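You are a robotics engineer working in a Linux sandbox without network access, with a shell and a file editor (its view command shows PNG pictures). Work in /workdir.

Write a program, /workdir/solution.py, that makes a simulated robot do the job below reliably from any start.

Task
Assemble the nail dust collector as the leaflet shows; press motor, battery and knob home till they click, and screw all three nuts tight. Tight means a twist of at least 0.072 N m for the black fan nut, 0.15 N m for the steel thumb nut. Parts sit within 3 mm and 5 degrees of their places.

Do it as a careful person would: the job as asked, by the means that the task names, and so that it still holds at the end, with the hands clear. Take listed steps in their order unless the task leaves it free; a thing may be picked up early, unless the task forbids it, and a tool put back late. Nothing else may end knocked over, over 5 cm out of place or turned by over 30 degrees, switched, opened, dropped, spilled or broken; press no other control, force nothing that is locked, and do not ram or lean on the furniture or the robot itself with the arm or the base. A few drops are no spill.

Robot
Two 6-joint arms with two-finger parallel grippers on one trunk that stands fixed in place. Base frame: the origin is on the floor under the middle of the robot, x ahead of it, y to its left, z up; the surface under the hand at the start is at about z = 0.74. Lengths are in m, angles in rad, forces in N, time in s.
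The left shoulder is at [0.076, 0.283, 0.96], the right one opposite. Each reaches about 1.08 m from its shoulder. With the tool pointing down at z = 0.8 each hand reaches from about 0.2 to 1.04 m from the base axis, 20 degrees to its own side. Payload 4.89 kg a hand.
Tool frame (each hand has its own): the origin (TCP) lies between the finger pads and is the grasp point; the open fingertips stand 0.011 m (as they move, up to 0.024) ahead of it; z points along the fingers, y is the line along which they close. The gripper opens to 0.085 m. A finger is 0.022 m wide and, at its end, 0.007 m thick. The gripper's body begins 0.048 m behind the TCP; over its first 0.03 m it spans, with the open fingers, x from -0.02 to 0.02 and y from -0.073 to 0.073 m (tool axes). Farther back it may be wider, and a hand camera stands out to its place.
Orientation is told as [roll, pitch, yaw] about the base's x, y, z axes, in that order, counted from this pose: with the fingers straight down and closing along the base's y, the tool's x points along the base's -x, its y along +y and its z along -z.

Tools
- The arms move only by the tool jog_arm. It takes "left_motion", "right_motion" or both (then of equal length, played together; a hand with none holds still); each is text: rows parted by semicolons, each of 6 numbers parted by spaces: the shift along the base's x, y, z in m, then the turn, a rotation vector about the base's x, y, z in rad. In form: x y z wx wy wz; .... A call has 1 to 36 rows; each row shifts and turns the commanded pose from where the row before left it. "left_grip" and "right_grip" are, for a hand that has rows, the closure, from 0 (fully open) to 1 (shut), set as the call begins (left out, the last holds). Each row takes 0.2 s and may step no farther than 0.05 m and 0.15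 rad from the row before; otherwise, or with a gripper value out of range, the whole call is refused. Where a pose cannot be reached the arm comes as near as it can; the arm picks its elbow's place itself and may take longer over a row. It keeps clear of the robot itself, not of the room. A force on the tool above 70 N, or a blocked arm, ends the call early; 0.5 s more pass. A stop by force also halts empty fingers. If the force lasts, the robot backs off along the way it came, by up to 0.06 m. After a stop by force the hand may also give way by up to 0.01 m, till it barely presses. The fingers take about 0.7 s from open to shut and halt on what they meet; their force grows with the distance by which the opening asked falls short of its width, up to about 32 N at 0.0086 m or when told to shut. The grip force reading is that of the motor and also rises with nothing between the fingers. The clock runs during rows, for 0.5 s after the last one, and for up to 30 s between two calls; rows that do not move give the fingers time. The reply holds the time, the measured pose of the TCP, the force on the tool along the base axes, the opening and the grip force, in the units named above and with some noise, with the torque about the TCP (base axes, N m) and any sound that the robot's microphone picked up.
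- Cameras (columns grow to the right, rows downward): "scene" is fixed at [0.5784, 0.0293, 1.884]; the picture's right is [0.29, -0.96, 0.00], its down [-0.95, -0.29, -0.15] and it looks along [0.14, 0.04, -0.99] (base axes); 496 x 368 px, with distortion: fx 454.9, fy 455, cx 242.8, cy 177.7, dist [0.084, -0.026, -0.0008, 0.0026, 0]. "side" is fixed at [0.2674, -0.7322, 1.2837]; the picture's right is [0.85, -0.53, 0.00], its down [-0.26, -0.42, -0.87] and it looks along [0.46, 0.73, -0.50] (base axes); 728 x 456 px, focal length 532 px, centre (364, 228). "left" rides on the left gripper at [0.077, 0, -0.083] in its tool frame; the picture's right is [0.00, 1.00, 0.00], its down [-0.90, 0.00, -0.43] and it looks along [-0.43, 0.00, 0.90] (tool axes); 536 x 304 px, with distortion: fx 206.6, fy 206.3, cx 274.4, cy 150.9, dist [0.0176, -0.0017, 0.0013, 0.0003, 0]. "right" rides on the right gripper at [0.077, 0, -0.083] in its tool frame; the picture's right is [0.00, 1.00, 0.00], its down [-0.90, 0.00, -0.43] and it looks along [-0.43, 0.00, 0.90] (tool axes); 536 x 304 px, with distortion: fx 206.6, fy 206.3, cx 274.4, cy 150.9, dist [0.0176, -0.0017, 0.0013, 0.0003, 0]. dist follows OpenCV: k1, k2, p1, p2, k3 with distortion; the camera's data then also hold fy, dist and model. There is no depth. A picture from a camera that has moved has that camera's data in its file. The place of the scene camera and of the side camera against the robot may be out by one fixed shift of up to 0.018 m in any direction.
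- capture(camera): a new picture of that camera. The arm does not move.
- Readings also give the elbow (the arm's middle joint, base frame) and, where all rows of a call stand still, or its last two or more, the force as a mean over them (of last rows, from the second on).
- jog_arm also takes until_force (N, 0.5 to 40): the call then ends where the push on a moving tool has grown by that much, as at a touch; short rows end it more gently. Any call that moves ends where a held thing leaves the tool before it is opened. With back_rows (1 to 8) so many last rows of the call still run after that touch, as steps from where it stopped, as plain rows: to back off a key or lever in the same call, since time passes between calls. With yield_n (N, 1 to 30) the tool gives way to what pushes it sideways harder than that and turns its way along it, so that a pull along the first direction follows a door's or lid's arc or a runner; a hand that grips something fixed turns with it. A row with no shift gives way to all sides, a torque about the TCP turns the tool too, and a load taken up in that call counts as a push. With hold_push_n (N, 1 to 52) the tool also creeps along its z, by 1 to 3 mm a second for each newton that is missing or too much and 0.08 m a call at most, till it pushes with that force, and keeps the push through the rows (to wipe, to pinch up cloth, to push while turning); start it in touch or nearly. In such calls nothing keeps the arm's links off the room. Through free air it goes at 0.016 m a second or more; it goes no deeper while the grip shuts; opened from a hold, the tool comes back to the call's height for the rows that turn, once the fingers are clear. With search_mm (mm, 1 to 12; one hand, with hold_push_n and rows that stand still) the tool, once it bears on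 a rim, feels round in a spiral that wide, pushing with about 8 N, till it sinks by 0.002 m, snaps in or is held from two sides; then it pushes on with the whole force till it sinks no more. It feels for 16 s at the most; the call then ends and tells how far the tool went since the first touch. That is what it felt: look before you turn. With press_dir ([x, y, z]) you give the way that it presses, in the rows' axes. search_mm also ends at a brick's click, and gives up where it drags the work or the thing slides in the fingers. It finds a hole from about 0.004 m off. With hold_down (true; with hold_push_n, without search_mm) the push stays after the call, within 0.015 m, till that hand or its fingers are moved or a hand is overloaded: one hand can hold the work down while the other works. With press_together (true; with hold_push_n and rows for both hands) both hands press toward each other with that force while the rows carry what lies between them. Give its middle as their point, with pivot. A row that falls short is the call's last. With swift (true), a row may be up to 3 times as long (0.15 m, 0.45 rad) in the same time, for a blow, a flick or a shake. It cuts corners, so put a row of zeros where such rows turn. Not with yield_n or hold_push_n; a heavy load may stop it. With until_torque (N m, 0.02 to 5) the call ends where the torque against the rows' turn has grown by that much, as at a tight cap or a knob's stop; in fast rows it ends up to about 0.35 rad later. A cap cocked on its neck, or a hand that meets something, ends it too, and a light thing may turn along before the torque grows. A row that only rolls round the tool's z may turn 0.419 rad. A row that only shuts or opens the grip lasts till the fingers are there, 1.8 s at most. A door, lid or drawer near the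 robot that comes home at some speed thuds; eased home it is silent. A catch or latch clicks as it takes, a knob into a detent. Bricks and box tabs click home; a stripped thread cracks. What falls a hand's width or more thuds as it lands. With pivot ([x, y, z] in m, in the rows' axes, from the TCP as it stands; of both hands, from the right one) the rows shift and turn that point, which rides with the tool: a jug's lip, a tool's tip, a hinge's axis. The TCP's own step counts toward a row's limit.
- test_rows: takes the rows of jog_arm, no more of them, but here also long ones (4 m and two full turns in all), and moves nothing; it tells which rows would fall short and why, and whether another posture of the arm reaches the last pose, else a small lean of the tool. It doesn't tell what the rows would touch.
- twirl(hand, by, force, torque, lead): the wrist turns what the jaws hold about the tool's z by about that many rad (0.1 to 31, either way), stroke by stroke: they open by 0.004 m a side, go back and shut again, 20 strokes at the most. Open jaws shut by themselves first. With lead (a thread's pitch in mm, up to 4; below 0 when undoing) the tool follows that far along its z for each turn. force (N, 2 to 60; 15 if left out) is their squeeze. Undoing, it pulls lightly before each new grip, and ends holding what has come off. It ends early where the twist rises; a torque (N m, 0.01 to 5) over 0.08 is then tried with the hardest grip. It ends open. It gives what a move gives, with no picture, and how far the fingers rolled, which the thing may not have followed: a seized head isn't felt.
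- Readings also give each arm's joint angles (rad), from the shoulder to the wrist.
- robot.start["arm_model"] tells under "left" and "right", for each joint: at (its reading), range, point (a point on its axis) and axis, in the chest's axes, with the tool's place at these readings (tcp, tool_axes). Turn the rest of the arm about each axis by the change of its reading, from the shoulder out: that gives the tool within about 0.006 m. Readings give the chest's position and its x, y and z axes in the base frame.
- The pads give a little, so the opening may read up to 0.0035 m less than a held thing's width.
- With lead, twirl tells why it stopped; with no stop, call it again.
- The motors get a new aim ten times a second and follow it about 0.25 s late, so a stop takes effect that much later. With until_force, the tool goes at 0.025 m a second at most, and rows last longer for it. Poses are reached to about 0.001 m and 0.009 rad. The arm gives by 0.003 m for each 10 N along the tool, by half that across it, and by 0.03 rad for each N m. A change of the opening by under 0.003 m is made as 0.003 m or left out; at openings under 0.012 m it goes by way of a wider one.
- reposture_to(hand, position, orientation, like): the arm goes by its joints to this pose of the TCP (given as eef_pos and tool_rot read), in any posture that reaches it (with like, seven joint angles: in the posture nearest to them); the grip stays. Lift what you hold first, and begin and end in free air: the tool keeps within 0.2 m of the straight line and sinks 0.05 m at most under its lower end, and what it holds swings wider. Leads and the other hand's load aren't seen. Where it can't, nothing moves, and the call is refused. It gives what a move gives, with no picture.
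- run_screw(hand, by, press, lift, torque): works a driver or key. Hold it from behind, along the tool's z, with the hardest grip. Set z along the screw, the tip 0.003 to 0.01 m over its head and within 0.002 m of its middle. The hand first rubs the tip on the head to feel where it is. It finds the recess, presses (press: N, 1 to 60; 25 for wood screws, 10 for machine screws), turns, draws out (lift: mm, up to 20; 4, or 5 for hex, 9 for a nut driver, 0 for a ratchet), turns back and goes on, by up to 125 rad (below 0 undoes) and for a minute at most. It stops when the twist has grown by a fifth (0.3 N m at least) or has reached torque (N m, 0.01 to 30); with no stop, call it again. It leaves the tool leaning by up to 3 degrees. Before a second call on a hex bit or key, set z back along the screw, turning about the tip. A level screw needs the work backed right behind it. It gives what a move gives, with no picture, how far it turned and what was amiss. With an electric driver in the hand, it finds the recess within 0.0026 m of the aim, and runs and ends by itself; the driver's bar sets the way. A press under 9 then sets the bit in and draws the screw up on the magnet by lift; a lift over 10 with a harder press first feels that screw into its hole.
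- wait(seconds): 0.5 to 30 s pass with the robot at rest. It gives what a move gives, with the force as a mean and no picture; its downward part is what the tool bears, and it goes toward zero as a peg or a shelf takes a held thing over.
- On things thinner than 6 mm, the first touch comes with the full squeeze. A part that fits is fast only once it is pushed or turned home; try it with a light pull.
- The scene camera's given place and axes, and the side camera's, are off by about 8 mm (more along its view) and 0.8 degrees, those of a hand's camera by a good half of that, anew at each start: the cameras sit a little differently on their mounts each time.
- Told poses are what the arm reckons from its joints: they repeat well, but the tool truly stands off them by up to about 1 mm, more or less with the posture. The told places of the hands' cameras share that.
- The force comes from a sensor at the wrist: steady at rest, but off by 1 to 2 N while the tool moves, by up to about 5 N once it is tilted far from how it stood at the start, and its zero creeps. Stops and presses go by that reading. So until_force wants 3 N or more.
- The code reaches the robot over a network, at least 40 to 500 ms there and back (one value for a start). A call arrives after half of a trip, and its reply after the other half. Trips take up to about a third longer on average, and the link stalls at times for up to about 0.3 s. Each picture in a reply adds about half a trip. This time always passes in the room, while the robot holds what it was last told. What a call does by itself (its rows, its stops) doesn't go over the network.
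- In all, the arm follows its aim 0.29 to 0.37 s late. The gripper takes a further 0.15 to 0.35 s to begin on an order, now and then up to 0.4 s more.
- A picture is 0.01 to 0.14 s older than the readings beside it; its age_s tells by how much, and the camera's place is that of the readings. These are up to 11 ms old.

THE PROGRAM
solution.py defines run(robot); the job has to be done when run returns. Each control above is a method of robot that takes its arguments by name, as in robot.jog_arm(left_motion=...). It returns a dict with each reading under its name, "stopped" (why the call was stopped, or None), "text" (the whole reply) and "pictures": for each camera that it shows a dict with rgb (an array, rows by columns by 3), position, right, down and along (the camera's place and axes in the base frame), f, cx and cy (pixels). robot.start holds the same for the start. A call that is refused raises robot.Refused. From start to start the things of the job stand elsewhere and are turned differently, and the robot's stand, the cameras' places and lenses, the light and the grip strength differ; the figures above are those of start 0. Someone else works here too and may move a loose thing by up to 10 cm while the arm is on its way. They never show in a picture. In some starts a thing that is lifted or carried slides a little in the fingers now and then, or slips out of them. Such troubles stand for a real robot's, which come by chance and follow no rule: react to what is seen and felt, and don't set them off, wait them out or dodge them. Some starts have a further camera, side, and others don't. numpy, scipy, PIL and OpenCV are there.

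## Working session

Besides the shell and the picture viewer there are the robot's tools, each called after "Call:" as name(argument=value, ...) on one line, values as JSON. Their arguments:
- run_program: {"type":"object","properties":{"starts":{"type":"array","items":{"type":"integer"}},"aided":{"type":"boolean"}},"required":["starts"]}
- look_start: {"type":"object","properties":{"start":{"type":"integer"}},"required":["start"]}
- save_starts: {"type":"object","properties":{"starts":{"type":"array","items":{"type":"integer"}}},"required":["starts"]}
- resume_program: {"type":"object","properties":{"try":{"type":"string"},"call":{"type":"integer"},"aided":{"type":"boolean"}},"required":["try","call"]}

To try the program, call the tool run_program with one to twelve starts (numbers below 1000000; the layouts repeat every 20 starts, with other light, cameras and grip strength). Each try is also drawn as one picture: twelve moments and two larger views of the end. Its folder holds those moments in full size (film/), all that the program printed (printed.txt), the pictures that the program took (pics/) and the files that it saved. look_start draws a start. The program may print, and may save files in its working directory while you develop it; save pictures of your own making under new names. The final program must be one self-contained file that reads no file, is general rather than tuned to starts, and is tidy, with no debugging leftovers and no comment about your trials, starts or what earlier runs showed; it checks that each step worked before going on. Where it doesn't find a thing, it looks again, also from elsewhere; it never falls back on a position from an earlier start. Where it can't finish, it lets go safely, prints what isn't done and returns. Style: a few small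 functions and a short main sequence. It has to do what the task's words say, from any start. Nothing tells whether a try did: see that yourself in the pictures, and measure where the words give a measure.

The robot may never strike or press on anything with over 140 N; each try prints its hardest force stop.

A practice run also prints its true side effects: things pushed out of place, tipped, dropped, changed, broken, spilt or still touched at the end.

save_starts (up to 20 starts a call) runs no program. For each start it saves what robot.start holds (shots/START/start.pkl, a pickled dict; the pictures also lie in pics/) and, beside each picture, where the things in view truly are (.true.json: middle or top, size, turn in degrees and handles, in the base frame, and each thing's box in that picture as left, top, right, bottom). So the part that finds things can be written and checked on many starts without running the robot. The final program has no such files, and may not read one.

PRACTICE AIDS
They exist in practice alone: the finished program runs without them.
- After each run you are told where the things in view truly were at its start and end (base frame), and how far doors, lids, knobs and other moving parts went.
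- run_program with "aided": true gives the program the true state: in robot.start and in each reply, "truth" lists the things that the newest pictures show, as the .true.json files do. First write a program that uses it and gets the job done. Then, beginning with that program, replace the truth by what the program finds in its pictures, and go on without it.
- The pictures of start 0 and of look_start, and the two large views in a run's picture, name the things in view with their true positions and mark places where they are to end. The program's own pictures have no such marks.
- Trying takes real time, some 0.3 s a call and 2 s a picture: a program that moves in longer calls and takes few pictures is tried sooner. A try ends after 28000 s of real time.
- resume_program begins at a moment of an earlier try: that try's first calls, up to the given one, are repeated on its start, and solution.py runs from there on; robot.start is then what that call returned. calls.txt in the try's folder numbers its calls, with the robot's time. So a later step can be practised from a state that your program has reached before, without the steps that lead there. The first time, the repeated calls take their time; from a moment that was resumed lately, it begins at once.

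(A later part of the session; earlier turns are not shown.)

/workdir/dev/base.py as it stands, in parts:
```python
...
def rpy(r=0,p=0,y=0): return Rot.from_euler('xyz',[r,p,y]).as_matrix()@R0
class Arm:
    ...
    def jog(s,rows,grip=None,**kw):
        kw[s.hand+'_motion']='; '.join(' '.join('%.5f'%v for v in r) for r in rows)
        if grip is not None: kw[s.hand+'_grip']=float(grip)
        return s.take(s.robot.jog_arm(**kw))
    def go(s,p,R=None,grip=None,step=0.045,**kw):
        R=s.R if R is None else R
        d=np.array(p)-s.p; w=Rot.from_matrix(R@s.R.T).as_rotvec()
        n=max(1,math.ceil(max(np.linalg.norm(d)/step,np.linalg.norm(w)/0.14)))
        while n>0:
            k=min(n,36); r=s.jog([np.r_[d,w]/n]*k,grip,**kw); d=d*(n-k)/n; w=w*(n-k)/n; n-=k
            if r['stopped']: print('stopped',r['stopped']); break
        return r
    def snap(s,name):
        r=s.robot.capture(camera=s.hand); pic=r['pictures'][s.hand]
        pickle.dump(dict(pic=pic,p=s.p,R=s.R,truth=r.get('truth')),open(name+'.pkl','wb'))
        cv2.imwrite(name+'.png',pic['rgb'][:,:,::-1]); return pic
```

```bash
cd /workdir/runs/002_start2; ls . pics film; head -8 calls.txt | cut -c1-250; python3 -c "
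import cv2,numpy as np
rows=[np.hstack([cv2.imread(f'leaf_{i}_{j}.png')[::-1,::-1][:, 100:436] for j in range(4)]) for i in range(3)]
cv2.imwrite('/workdir/v/a.png',np.vstack(rows))"
```

```text
.:
calls.txt
film
film.png
leaf_0_0.pkl
leaf_0_0.png
leaf_0_1.pkl
leaf_0_1.png
leaf_0_2.pkl
leaf_0_2.png
leaf_0_3.pkl
leaf_0_3.png
leaf_1_0.pkl
leaf_1_0.png
leaf_1_1.pkl
leaf_1_1.png
leaf_1_2.pkl
leaf_1_2.png
leaf_1_3.pkl
leaf_1_3.png
leaf_2_0.pkl
leaf_2_0.png
leaf_2_1.pkl
leaf_2_1.png
leaf_2_2.pkl
leaf_2_2.png
leaf_2_3.pkl
leaf_2_3.png
pics
printed.txt
solution.py

film:
00_0s.png
01_6s.png
02_6s.png
03_11s.png
04_11s.png
05_16s.png
06_16s.png
07_21s.png
08_21s.png
09_28s.png
10_28s.png
11_28s.png

pics:
000_left.json
000_left.png
000_right.json
000_right.png
000_scene.json
000_scene.png
000_side.json
000_side.png
005_left.json
005_left.png
007_left.json
007_left.png
009_left.json
009_left.png
012_left.json
012_left.png
014_left.json
014_left.png
016_left.json
016_left.png
019_left.json
019_left.png
021_left.json
021_left.png
023_left.json
023_left.png
026_left.json
026_left.png
028_left.json
028_left.png
030_left.json
030_left.png
1 1.8 s jog_arm
2 3.5 s jog_arm
3 5.6 s jog_arm
4 5.8 s capture
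5 7.3 s jog_arm
6 7.5 s capture
7 9.1 s jog_arm
8 9.3 s capture
```

View /workdir/v/a.png

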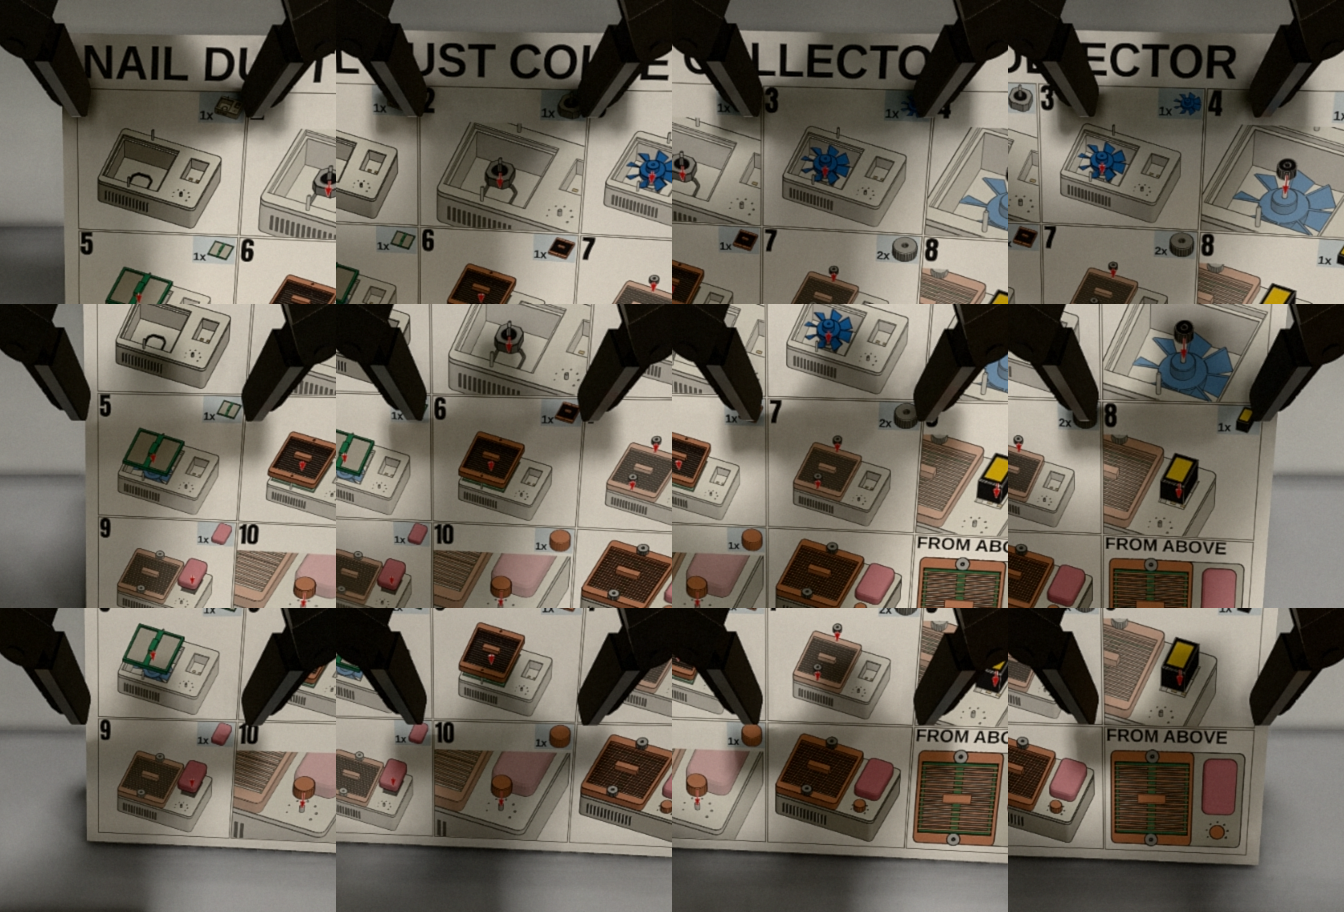

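```bash
cd /workdir/runs/002_start2; python3 -c "
import cv2,numpy as np
def c(i,j,x,y,w=170,h=140):
    im=cv2.imread(f'leaf_{i}_{j}.png')[::-1,::-1][:, 100:436][y:y+h,x:x+w]
    im=np.clip((im/255.)**0.7*1.15*255,0,255).astype(np.uint8)
    return cv2.resize(im,(w*3,h*3),interpolation=cv2.INTER_CUBIC)
a=[c(0,0,80,95),c(0,1,85,95),c(0,3,166,95),c(1,0,95,90),c(1,1,95,90),c(1,3,95,90),c(2,1,95,110),c(2,2,85,110),c(2,3,85,115)]
cv2.imwrite('/workdir/v/a.png',np.vstack([np.hstack(a[i*3:i*3+3]) for i in range(3)]))"
```

```text
(no output)
```

View /workdir/v/a.png

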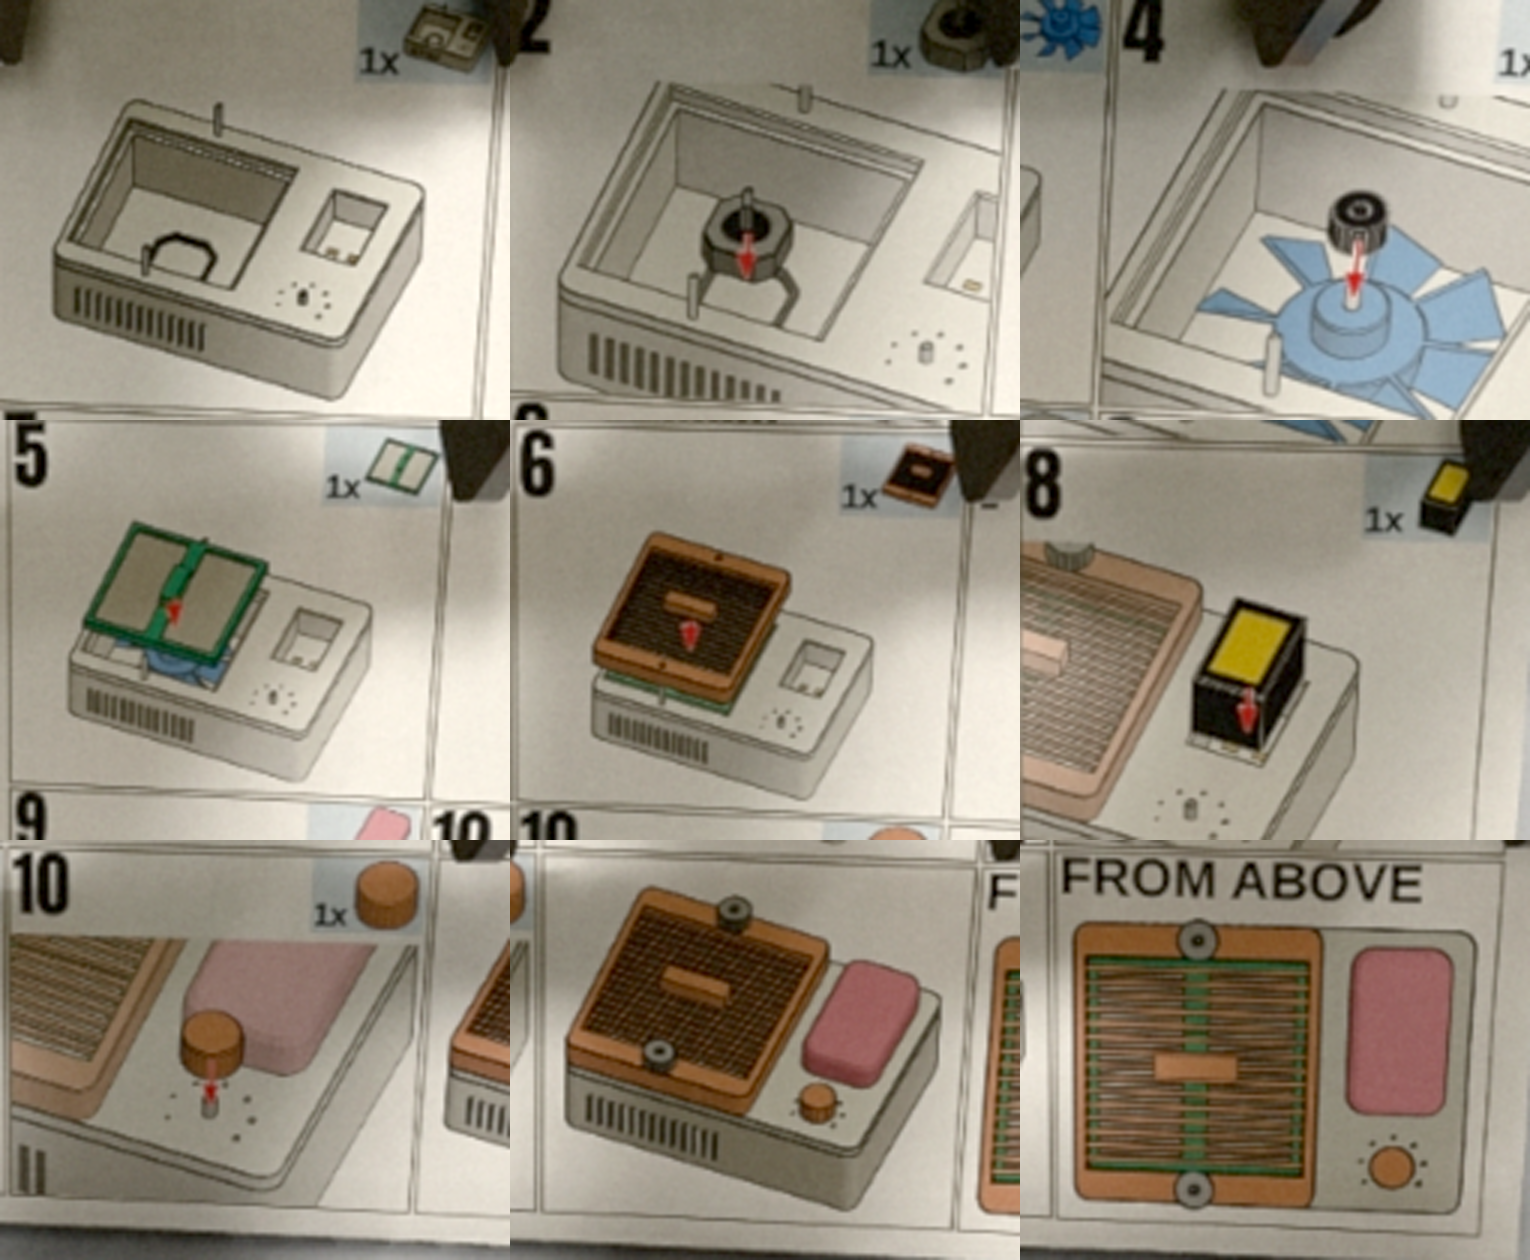

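```bash
cd /workdir; cat dev/base.py > solution.py; cat >> solution.py <<'E'
CAMP=np.array([0.077,0,-0.083]); CAMZ=np.array([-0.43,0,0.903])
def view(A,tgt,dist,pitch,yaw,name):
    R=rpy(0,pitch,yaw)
    p=np.array(tgt)-R@CAMZ*dist-R@CAMP
    A.go(p,R); A.jog([np.zeros(6)]*1); A.snap(name)
def run(robot):
    L,Rr=Arm(robot,'left'),Arm(robot,'right')
    T={}
    for t in robot.start['truth']: T.setdefault(t['name'],np.array(t['centre']))
    Rr.go([0.5,-0.45,1.05])
    h=T['dust collector housing']
    L.go([0.55,0.1,1.0])
    k=0
    for yaw in (-1.5,-0.7,0,0.7,1.5):
        view(L,h+[0,0,0.02],0.19,0,yaw,'h%d'%k);k+=1
    view(L,h+[0,0.04,0.02],0.16,0.44,0,'h%d'%k);k+=1
    view(L,h+[0,-0.07,0.02],0.14,0.44,0,'h%d'%k);k+=1
    view(L,h+[0,0.04,0.02],0.16,0,0,'h%d'%k);k+=1
    view(L,h+[0,-0.07,0.02],0.15,0,0,'h%d'%k);k+=1
    view(L,h+[-0.04,-0.07,0.03],0.15,-0.4,0,'h%d'%k);k+=1
    view(L,h+[0,0,0.03],0.2,-0.5,0,'h%d'%k);k+=1
    L.go(L.p+[0,0,0.1],rpy())
    def part(A,n,tag,dist,yaw):
        c=T[n]
        A.go([c[0]-0.02,c[1],0.92],rpy())
        view(A,c,dist,0.3,0,tag+'0')
        view(A,c,dist,0,0,tag+'1')
        view(A,c,dist+0.02,-0.5,0,tag+'2')
        view(A,c,dist+0.02,0,yaw,tag+'3')
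        A.go([c[0]-0.02,c[1],0.92],rpy())
    part(L,'speed knob','knob',0.135,-1.5)
    part(L,'black fan nut','nut',0.15,1.5)
    part(L,'fan impeller','imp',0.15,-1.5)
    part(L,'pleated filter','fil',0.16,-1.5)
    part(L,'fan motor','mot',0.155,-1.5)
    part(Rr,'wrist pad','pad',0.15,1.5)
    part(Rr,'copper grille','gri',0.17,1.5)
    part(Rr,'steel thumb nut','tn',0.135,1.5)
    part(Rr,'battery pack','bat',0.15,1.5)
E
```

```text
(no output)
```

Call:
run_program(starts=[2], aided=true)

```text
start 2: the program ran to its end; ended at 206 s after 162 calls; force stops 0; side effects: none; picture: runs/003_start2/film.png
truly, at the start (base frame, m): dust collector housing middle [0.606, -0.029, 0.79], turned -92.0 degrees; fan impeller middle [0.685, 0.214, 0.761], turned -90.0 degrees; pleated filter middle [0.668, 0.385, 0.76], turned 77.0 degrees; copper grille middle [0.663, -0.25, 0.764], turned -90.0 degrees; wrist pad middle [0.643, -0.423, 0.762], turned -157.0 degrees; fan motor middle [0.554, 0.373, 0.77], turned 135.0 degrees; black fan nut middle [0.606, 0.239, 0.755], turned 131.0 degrees; steel thumb nut middle [0.448, -0.237, 0.747], turned 0.0 degrees; steel thumb nut middle [0.456, -0.313, 0.747], turned 47.0 degrees; battery pack middle [0.393, -0.269, 0.762], turned 176.0 degrees; speed knob middle [0.546, 0.186, 0.756], turned -170.0 degrees; right dust collector parts board middle [0.623, -0.302, 0.744], turned -90.0 degrees; left dust collector parts board middle [0.623, 0.282, 0.744], turned -90.0 degrees; dust collector leaflet middle [0.863, -0.01, 0.873], turned -90.0 degrees
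truly, at the end (base frame, m): dust collector housing middle [0.606, -0.029, 0.79], turned -92.0 degrees; fan impeller middle [0.685, 0.214, 0.761], turned -90.0 degrees; pleated filter middle [0.668, 0.385, 0.76], turned 77.0 degrees; copper grille middle [0.663, -0.25, 0.764], turned -90.0 degrees; wrist pad middle [0.643, -0.423, 0.762], turned -157.0 degrees; fan motor middle [0.554, 0.373, 0.77], turned 135.0 degrees; black fan nut middle [0.606, 0.239, 0.755], turned 131.0 degrees; steel thumb nut middle [0.448, -0.237, 0.747], turned 0.0 degrees; steel thumb nut middle [0.456, -0.313, 0.747], turned 47.0 degrees; battery pack middle [0.393, -0.269, 0.762], turned 176.0 degrees; speed knob middle [0.546, 0.186, 0.756], turned -170.0 degrees; left dust collector parts board middle [0.623, 0.282, 0.744], turned -90.0 degrees; right dust collector parts board middle [0.623, -0.302, 0.744], turned -90.0 degrees
```

```bash
cd /workdir; cat > dev/tile.py <<'E'
import sys,cv2,numpy as np
def tile(ims,cols,out='/workdir/v/a.png'):
    h=max(i.shape[0] for i in ims); w=max(i.shape[1] for i in ims)
    ims=[cv2.copyMakeBorder(i,0,h-i.shape[0],0,w-i.shape[1],0) for i in ims]
    while len(ims)%cols: ims.append(np.zeros_like(ims[0]))
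    cv2.imwrite(out,np.vstack([np.hstack(ims[i:i+cols]) for i in range(0,len(ims),cols)]))
def gam(im,g=0.7): return np.clip((im/255.)**g*255,0,255).astype(np.uint8)
def crop(im,x,y,w,h,s): return cv2.resize(im[y:y+h,x:x+w],None,fx=s,fy=s,interpolation=cv2.INTER_CUBIC)
E
cd runs/003_start2; PYTHONPATH=/workdir/dev python3 -c "
from tile import *
tile([crop(cv2.imread(f'h{k}.png'),68,0,400,304,1.8) for k in (0,2,5,6,9,10)],2)"
```

```text
Traceback (most recent call last):
  File "<string>", line 2, in <module>
    from tile import *
  File "/workdir/dev/tile.py", line 1, in <module>
    import sys,cv2,numpy as np
ModuleNotFoundError: No module named 'cv2'
```

View /workdir/v/a.png

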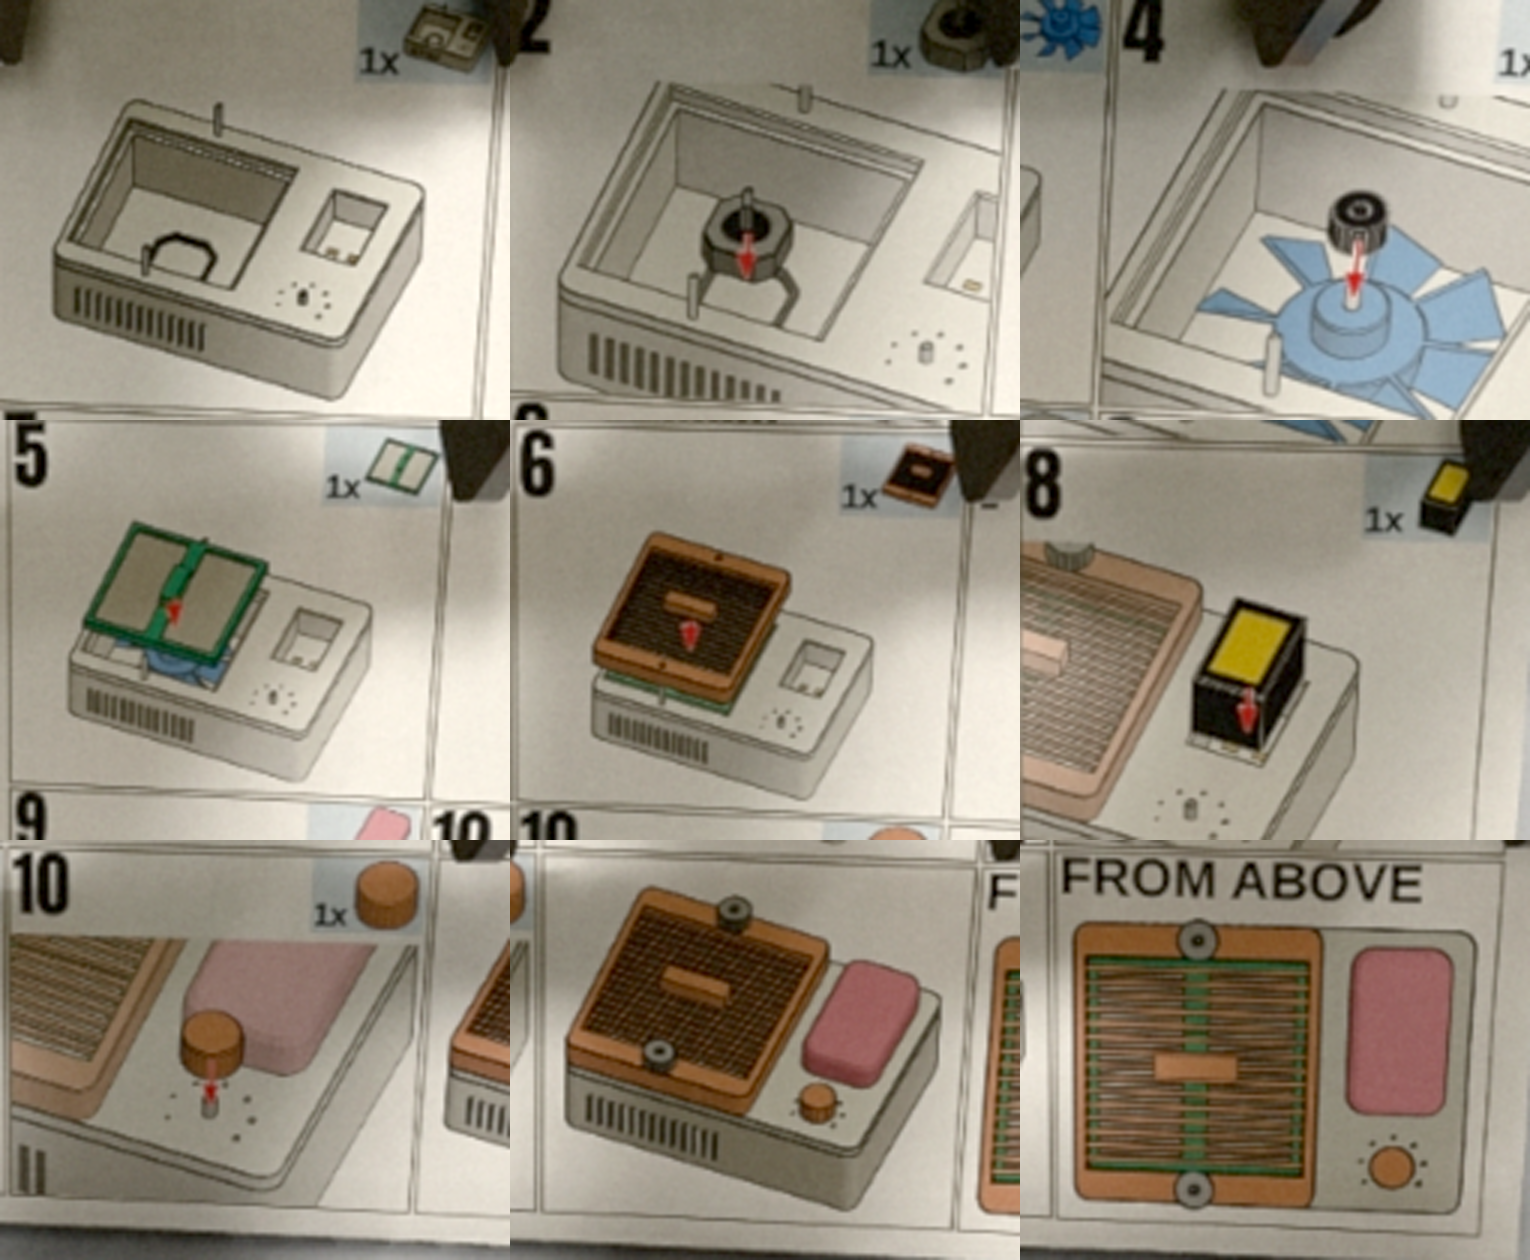

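```bash
cd /workdir; echo $PYTHONPATH; cat > py <<'E'
#!/bin/bash
PYTHONPATH=$PYTHONPATH:/workdir/dev:/workdir exec python3 "$@"
E
chmod +x py; cd runs/003_start2; /workdir/py -c "
from tile import *
tile([crop(cv2.imread(f'h{k}.png'),68,0,400,304,1.6) for k in (0,2,5,6,9,10)],2)"
```

```text
(no output)
```

View /workdir/v/a.png

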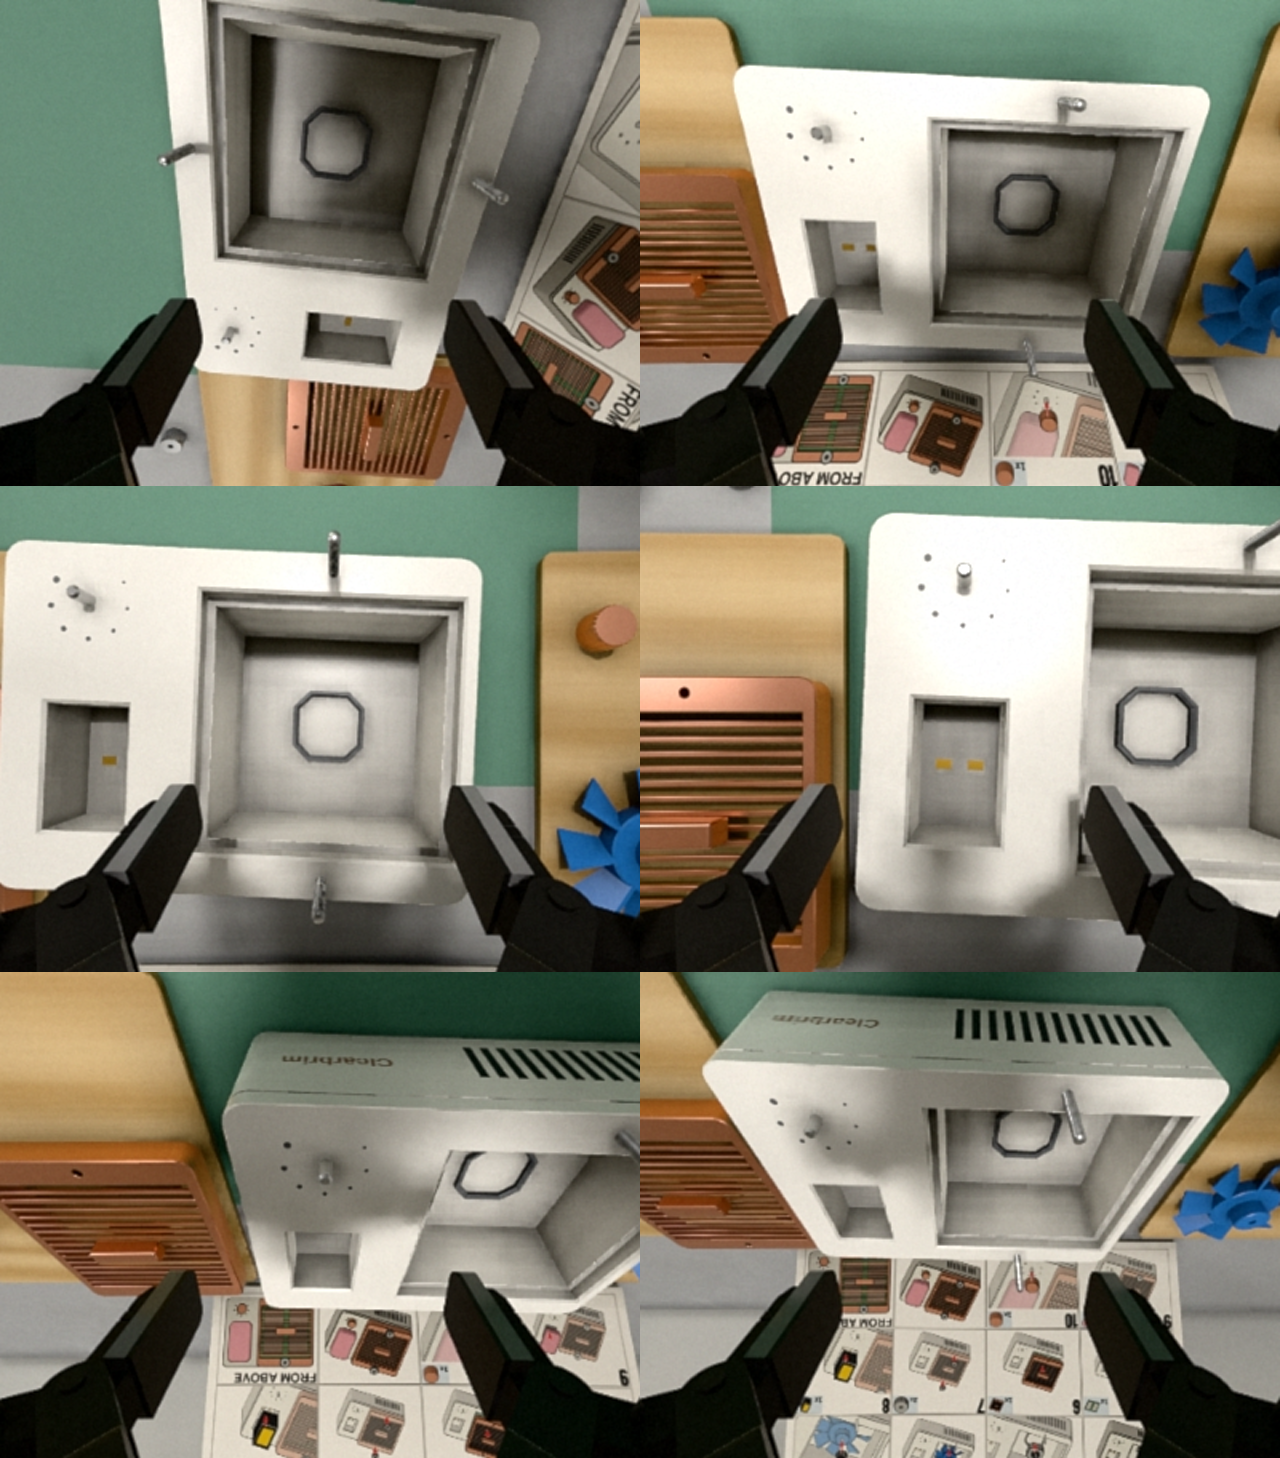

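```bash
cd /workdir/runs/003_start2; /workdir/py -c "
from tile import *
tile([gam(crop(cv2.imread(f'{n}{k}.png'),274-50,151-50,100,100,3)) for n in ('knob','nut','mot','tn') for k in range(4)],4)
tile([gam(crop(cv2.imread(f'{n}{k}.png'),274-115,151-105,230,210,1.6)) for n in ('imp','fil','pad','gri','bat') for k in range(4)],4,'/workdir/v/b.png')"
```

```text
(no output)
```

View /workdir/v/a.png

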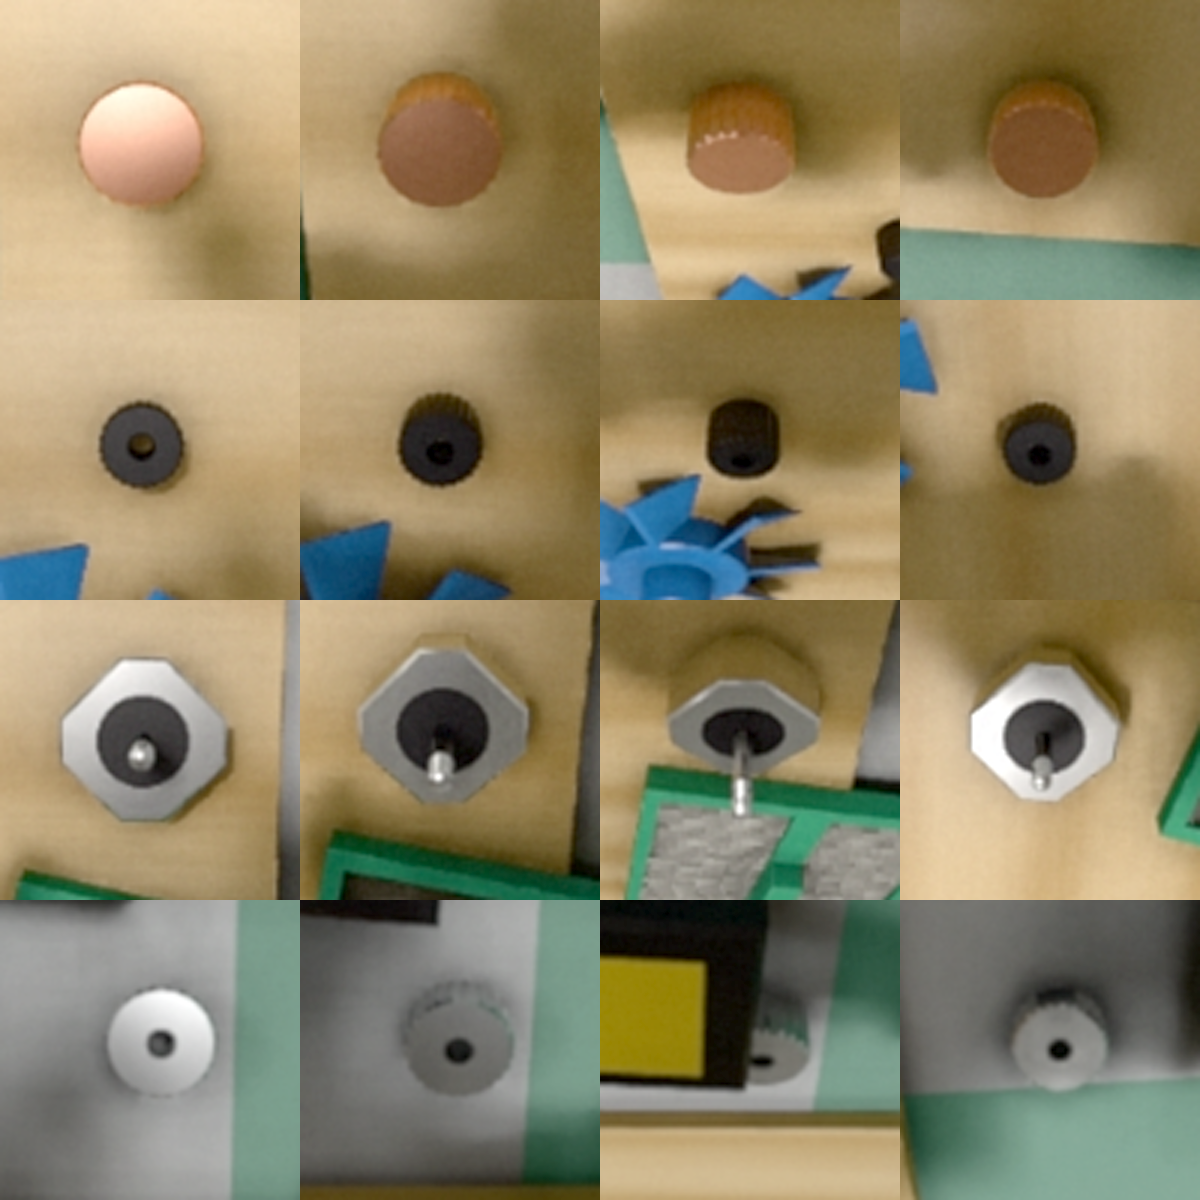

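View /workdir/v/b.png

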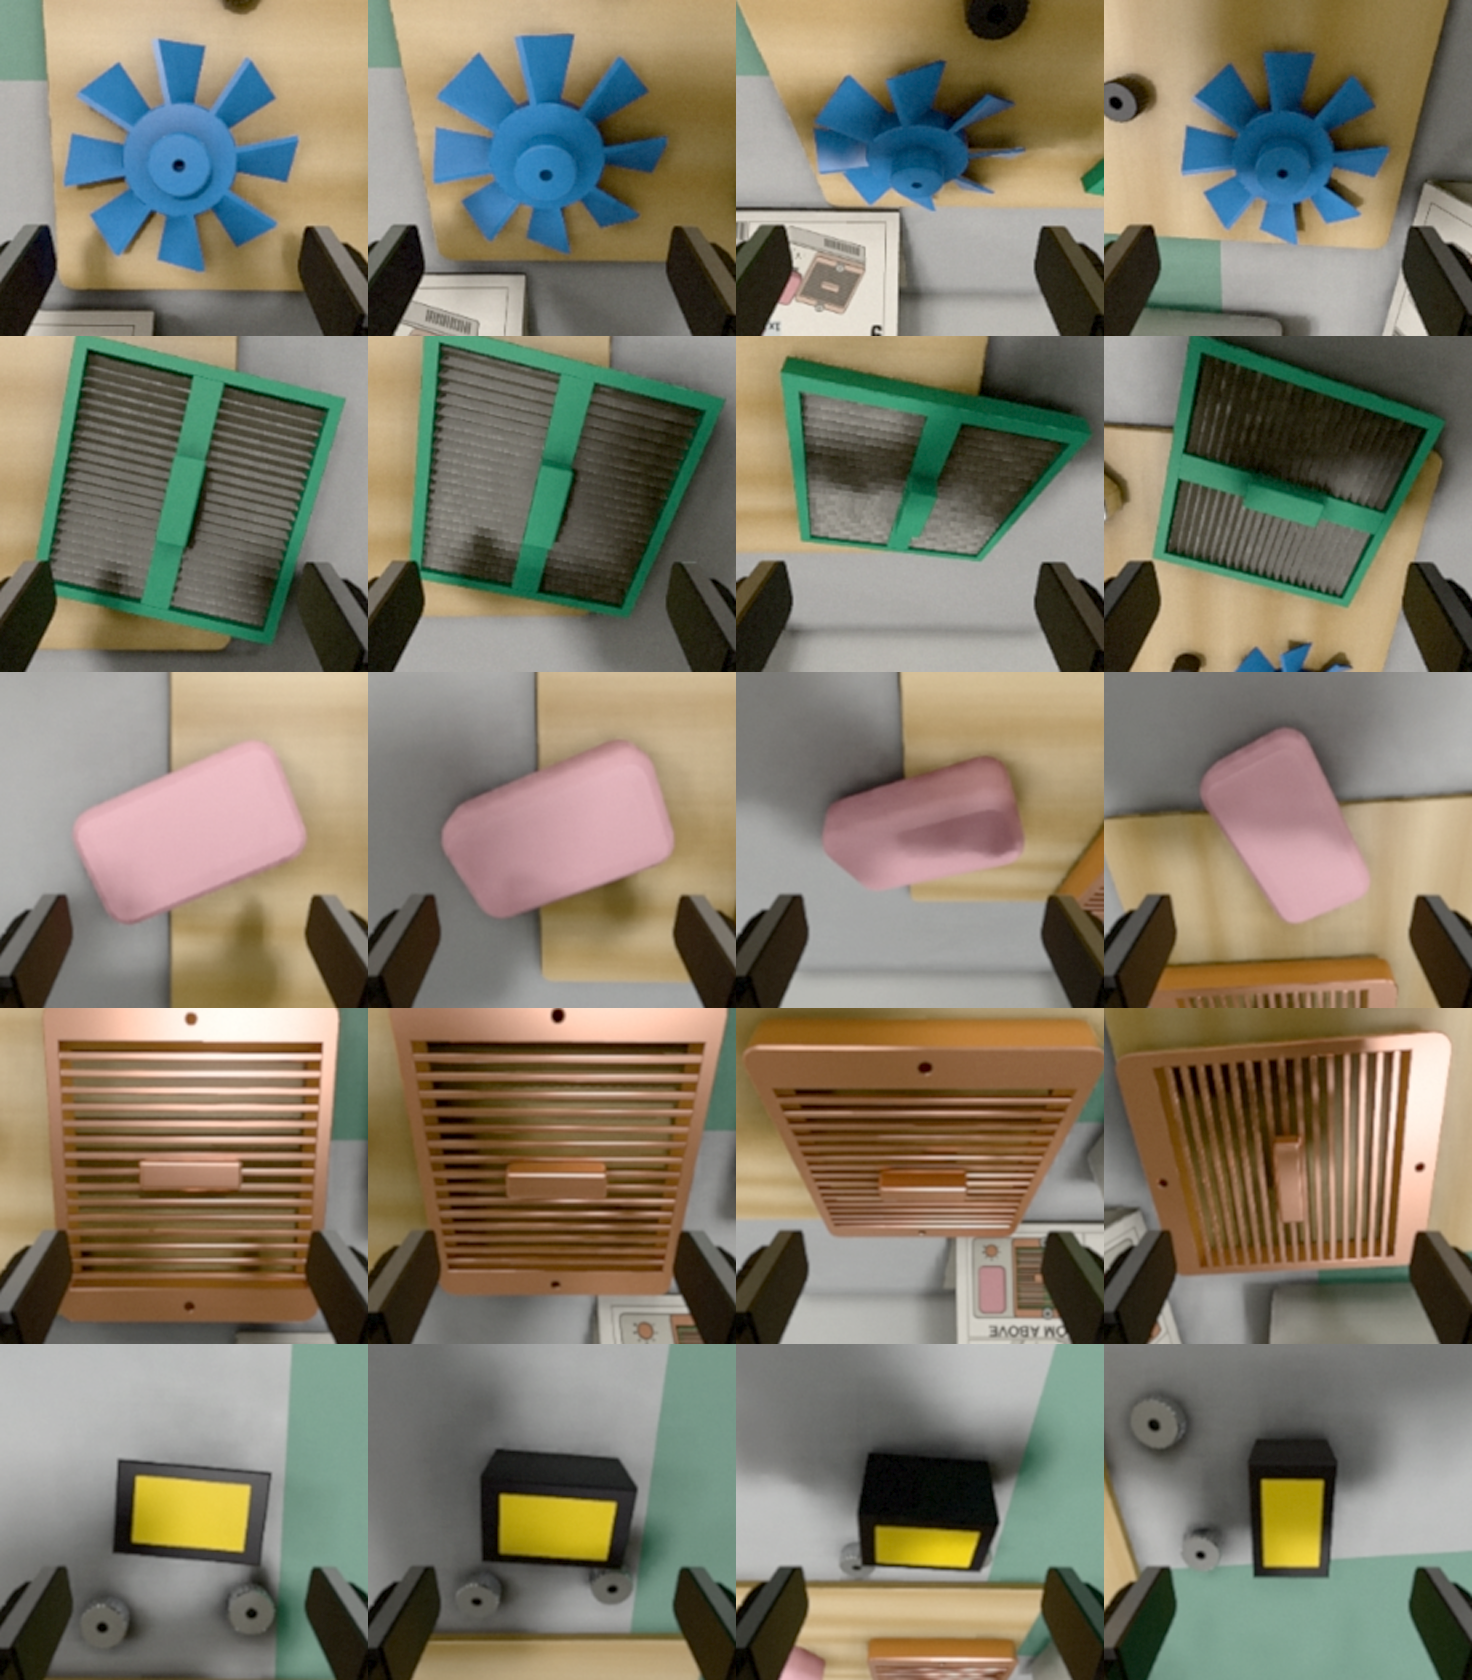

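```bash
cd /workdir; cat > dev/ba.py <<'E'
import pickle,glob,sys,cv2,numpy as np,itertools
from scipy.spatial.transform import Rotation as Rot
from scipy.optimize import least_squares
def load(f):
    d=pickle.load(open(f,'rb')); p=d['pic']
    p['R']=Rot.from_matrix(np.c_[p['right'],p['down'],p['along']]).as_matrix(); p['C']=np.array(p['position'])
    p['K']=np.array([[p['f'],0,p['cx']],[0,p.get('fy',p['f']),p['cy']],[0,0,1]]); p['tp'],p['tR']=d['p'],d['R']
    return p
def ba(V,free_k=False):
    sift=cv2.SIFT_create(contrastThreshold=0.02)
    for v in V:
        g=cv2.cvtColor(v['rgb'],cv2.COLOR_RGB2GRAY); g=cv2.resize(g,None,fx=2,fy=2,interpolation=cv2.INTER_CUBIC)
        m=np.full(g.shape,255,np.uint8); m[360:, :400]=0; m[360:,680:]=0
        kp,v['des']=sift.detectAndCompute(g,m); v['px']=(np.array([k.pt for k in kp])-0.25+0.5)/2-0.5
        v['n']=cv2.undistortPoints(v['px'][:,None],v['K'],np.array(v['dist'],float))[:,0]
    I,J,A,B=[],[],[],[]
    for i,j in itertools.combinations(range(len(V)),2):
        ms=cv2.BFMatcher().knnMatch(V[i]['des'],V[j]['des'],k=2)
        ms=[a for a,b in ms if a.distance<0.65*b.distance]
        for m in ms: I.append(i);J.append(j);A.append(V[i]['n'][m.queryIdx]);B.append(V[j]['n'][m.trainIdx])
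    I,J,A,B=map(np.array,(I,J,A,B)); R=np.array([v['R'] for v in V]); C=np.array([v['C'] for v in V])
    def res(x):
        Rc=R@Rot.from_rotvec(x[3:6]).as_matrix(); Cc=C+R@x[:3]
        def un(a):
            if not free_k: return a
            a=(a+x[7:9])*(1+x[6]); return a*(1+x[9]*(a**2).sum(1,keepdims=True))
        a=np.einsum('nij,nj->ni',Rc[I],np.c_[un(A),np.ones(len(A))]); b=np.einsum('nij,nj->ni',Rc[J],np.c_[un(B),np.ones(len(A))])
        t=Cc[J]-Cc[I]; e=np.einsum('ni,ni->n',np.cross(a,b),t)
        return 206*e/np.sqrt((np.cross(t,a)**2).sum(1)+(np.cross(t,b)**2).sum(1))
    x=np.zeros(10 if free_k else 6)
    for s in (5,2,0.7,0.3): x=least_squares(res,x,loss='cauchy',f_scale=s,x_scale=0.01).x
    r=res(x); print(len(r),'inl',(abs(r)<1).mean().round(2),'med',np.median(abs(r)).round(3),'t mm',(x[:3]*1e3).round(2),'rot deg',np.degrees(x[3:6]).round(3),x[6:].round(4))
    return x
if __name__=='__main__':
    d='runs/003_start2/'
    V=[load(f) for f in sorted(glob.glob(d+'h*.pkl'))]
    for v in V[:3]: print(v['tR'].T@(v['C']-v['tp']))
    ba(V); ba(V,True)
    V+=[load(f) for n in('knob','nut','imp','fil','mot') for f in sorted(glob.glob(d+n+'*.pkl'))]
    xl=ba(V); ba(V,True)
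    V=[load(f) for n in('pad','gri','tn','bat') for f in sorted(glob.glob(d+n+'*.pkl'))]
    xr=ba(V); ba(V,True)
    np.save('dev/mount2.npy',np.array([xl,xr]))
E
time ./py dev/ba.py
```

```text
[ 0.07615456 -0.00141041 -0.083794  ]
[ 0.07764814 -0.00121609 -0.08375546]
[ 0.07784912 -0.00074923 -0.08388476]
1546 inl 0.51 med 0.832 t mm [3.25 1.57 3.98] rot deg [-0.158 -0.19  -0.401] []
1546 inl 1.0 med 0.0 t mm [4991598.35 -109253.5  -946724.78] rot deg [-49.489 -67.457  57.962] [-1.     -7.7566  8.8903 -0.8112]
5570 inl 0.2 med 33.17 t mm [3.08 1.79 3.77] rot deg [-0.119 -0.162 -0.397] []
5570 inl 1.0 med 0.0 t mm [-25317327.14    877753.86  -2708329.39] rot deg [-27.081  81.016 -33.236] [-1.      4.9018  4.9259 -0.662 ]
376 inl 0.17 med 30.104 t mm [  8.9  -10.7    0.09] rot deg [-1.29  -2.108 -1.538] []
376 inl 1.0 med 0.001 t mm [  527354.04 -3590416.94 -1741121.05] rot deg [-56.017 -35.026 -42.129] [-1.      6.1473 -5.2999 -0.6293]
real	0m26.881s
user	0m38.596s
sys	0m1.394s
```

```bash
cd /workdir; python3 - <<'E'
import re
s=open('dev/ba.py').read()
s=s.replace("    for s in (5,2,0.7,0.3): x=least_squares(res,x,loss='cauchy',f_scale=s,x_scale=0.01).x\n",
"""    for lim,s in ((12,2),(4,1),(2,0.5),(1,0.3)):
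        k=abs(res(x))<lim; I,J,A,B=I[k],J[k],A[k],B[k]
        x=least_squares(lambda x:np.r_[res(x),x/np.r_[[.01]*3,[.02]*3,[.01]*4][:len(x)]*0.2],x,loss='cauchy',f_scale=s,x_scale=0.01).x
""")
open('dev/ba.py','w').write(s)
E
time ./py dev/ba.py; ./py -c "
import json,glob
for s in range(0,20,3): print([json.load(open(f'shots/{s}/pics/000_{c}.json')).get(k) for c in ('left','right') for k in ('f','fy','cx','cy','dist')])
print(open('runs/003_start2/calls.txt').read()[:200])"
```

```text
[ 0.07615456 -0.00141041 -0.083794  ]
[ 0.07764814 -0.00121609 -0.08375546]
[ 0.07784912 -0.00074923 -0.08388476]
789 inl 1.0 med 0.147 t mm [3.18 1.51 4.06] rot deg [-0.161 -0.179 -0.392] []
789 inl 1.0 med 0.137 t mm [2.91 1.51 2.14] rot deg [-0.145 -0.287 -0.355] [-0.0055  0.0034  0.0011 -0.004 ]
1106 inl 1.0 med 0.164 t mm [3.06 1.72 3.89] rot deg [-0.128 -0.157 -0.399] []
1111 inl 1.0 med 0.157 t mm [2.83 1.58 2.96] rot deg [-0.135 -0.309 -0.318] [-0.0031  0.0041  0.0009 -0.0026]
68 inl 0.96 med 0.23 t mm [-1.5  -6.85  2.2 ] rot deg [-1.334 -0.55  -0.264] []
72 inl 0.97 med 0.152 t mm [-2.47 -7.7   1.33] rot deg [-1.13   1.728 -1.012] [-0.0037 -0.0362  0.0038 -0.0519]
[206.6, 206.3, 274.4, 150.9, [0.0176, -0.0017, 0.0013, 0.0003, 0], 206.6, 206.3, 274.4, 150.9, [0.0176, -0.0017, 0.0013, 0.0003, 0]]
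[206.6, 206.3, 274.4, 150.9, [0.0176, -0.0017, 0.0013, 0.0003, 0], 206.6, 206.3, 274.4, 150.9, [0.0176, -0.0017, 0.0013, 0.0003, 0]]
[206.6, 206.3, 274.4, 150.9, [0.0176, -0.0017, 0.0013, 0.0003, 0], 206.6, 206.3, 274.4, 150.9, [0.0176, -0.0017, 0.0013, 0.0003, 0]]
[206.6, 206.3, 274.4, 150.9, [0.0176, -0.0017, 0.0013, 0.0003, 0], 206.6, 206.3, 274.4, 150.9, [0.0176, -0.0017, 0.0013, 0.0003, 0]]
[206.6, 206.3, 274.4, 150.9, [0.0176, -0.0017, 0.0013, 0.0003, 0], 206.6, 206.3, 274.4, 150.9, [0.0176, -0.0017, 0.0013, 0.0003, 0]]
[206.6, 206.3, 274.4, 150.9, [0.0176, -0.0017, 0.0013, 0.0003, 0], 206.6, 206.3, 274.4, 150.9, [0.0176, -0.0017, 0.0013, 0.0003, 0]]
[206.6, 206.3, 274.4, 150.9, [0.0176, -0.0017, 0.0013, 0.0003, 0], 206.6, 206.3, 274.4, 150.9, [0.0176, -0.0017, 0.0013, 0.0003, 0]]
1 1.8 s jog_arm
2 3.5 s jog_arm
3 6.6 s jog_arm
4 7.7 s jog_arm
5 7.8 s capture
6 10.1 s jog_arm
7 11.1 s jog_arm
8 11.3 s capture
9 13.5 s jog_arm
10 14.6 s jog_arm
11 14.8 s capture
12 16.8 s jog_ar
real	0m13.769s
user	0m19.675s
sys	0m1.086s
```

```bash
cd /workdir; cat > dev/tri.py <<'E'
# triangulate hand-picked points in run 003
from ba import *
from tile import *
M=np.load('/workdir/dev/mount2.npy')
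def view(n,hand=0):
    v=load(f'/workdir/runs/003_start2/{n}.pkl'); x=M[hand]
    v['Cc']=v['C']+v['R']@x[:3]; v['Rc']=v['R']@Rot.from_rotvec(x[3:6]).as_matrix(); return v
def ortho(v,c,yaw,z,w,h,s):
    X,Y=np.meshgrid((np.arange(w)-w/2)*s,(h/2-np.arange(h))*s)
    P=np.stack([X,Y,0*X],-1).reshape(-1,3)@Rot.from_euler('z',yaw).as_matrix().T+[c[0],c[1],z]
    px=cv2.projectPoints((P-v['Cc'])@v['Rc'],np.zeros(3),np.zeros(3),v['K'],np.array(v['dist'],float))[0].reshape(h,w,2).astype(np.float32)
    return cv2.remap(v['rgb'][:,:,::-1].copy(),px,None,cv2.INTER_CUBIC)
if __name__=='__main__':
    V=[view('h%d'%k) for k in range(11)]
    best=[]
    for z in np.arange(0.742,0.83,0.001):
        o=np.array([ortho(v,(0.606,-0.029),np.radians(-92),z,250,190,0.001).mean(2) for v in V[:9]]).astype(np.float32)
        g=np.array([np.hypot(cv2.Sobel(a,-1,1,0),cv2.Sobel(a,-1,0,1)) for a in o]); m=np.median(g,0)
        best.append((z,(m[120:170,180:230]**2).mean(),(m[65:125,55:115]**2).mean()))
    b=np.array(best); print('top',b[b[:,1].argmax(),0],'socket',b[b[:,2].argmax(),0])
    ims=[]
    for z in (b[b[:,1].argmax(),0],b[b[:,2].argmax(),0]):
        o=np.median([ortho(v,(0.606,-0.029),np.radians(-92),z,720,540,1/3000) for v in V[:9]],0).astype(np.uint8)
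        for k in range(-12,13): 
            cv2.line(o,(360+k*30,0),(360+k*30,8 if k%5 else 16),(0,0,255)); cv2.line(o,(0,270+k*30),(8 if k%5 else 16,270+k*30),(0,0,255))
        ims.append(o)
    tile(ims,2)
E
./py dev/tri.py
```

```text
top 0.81 socket 0.748
```

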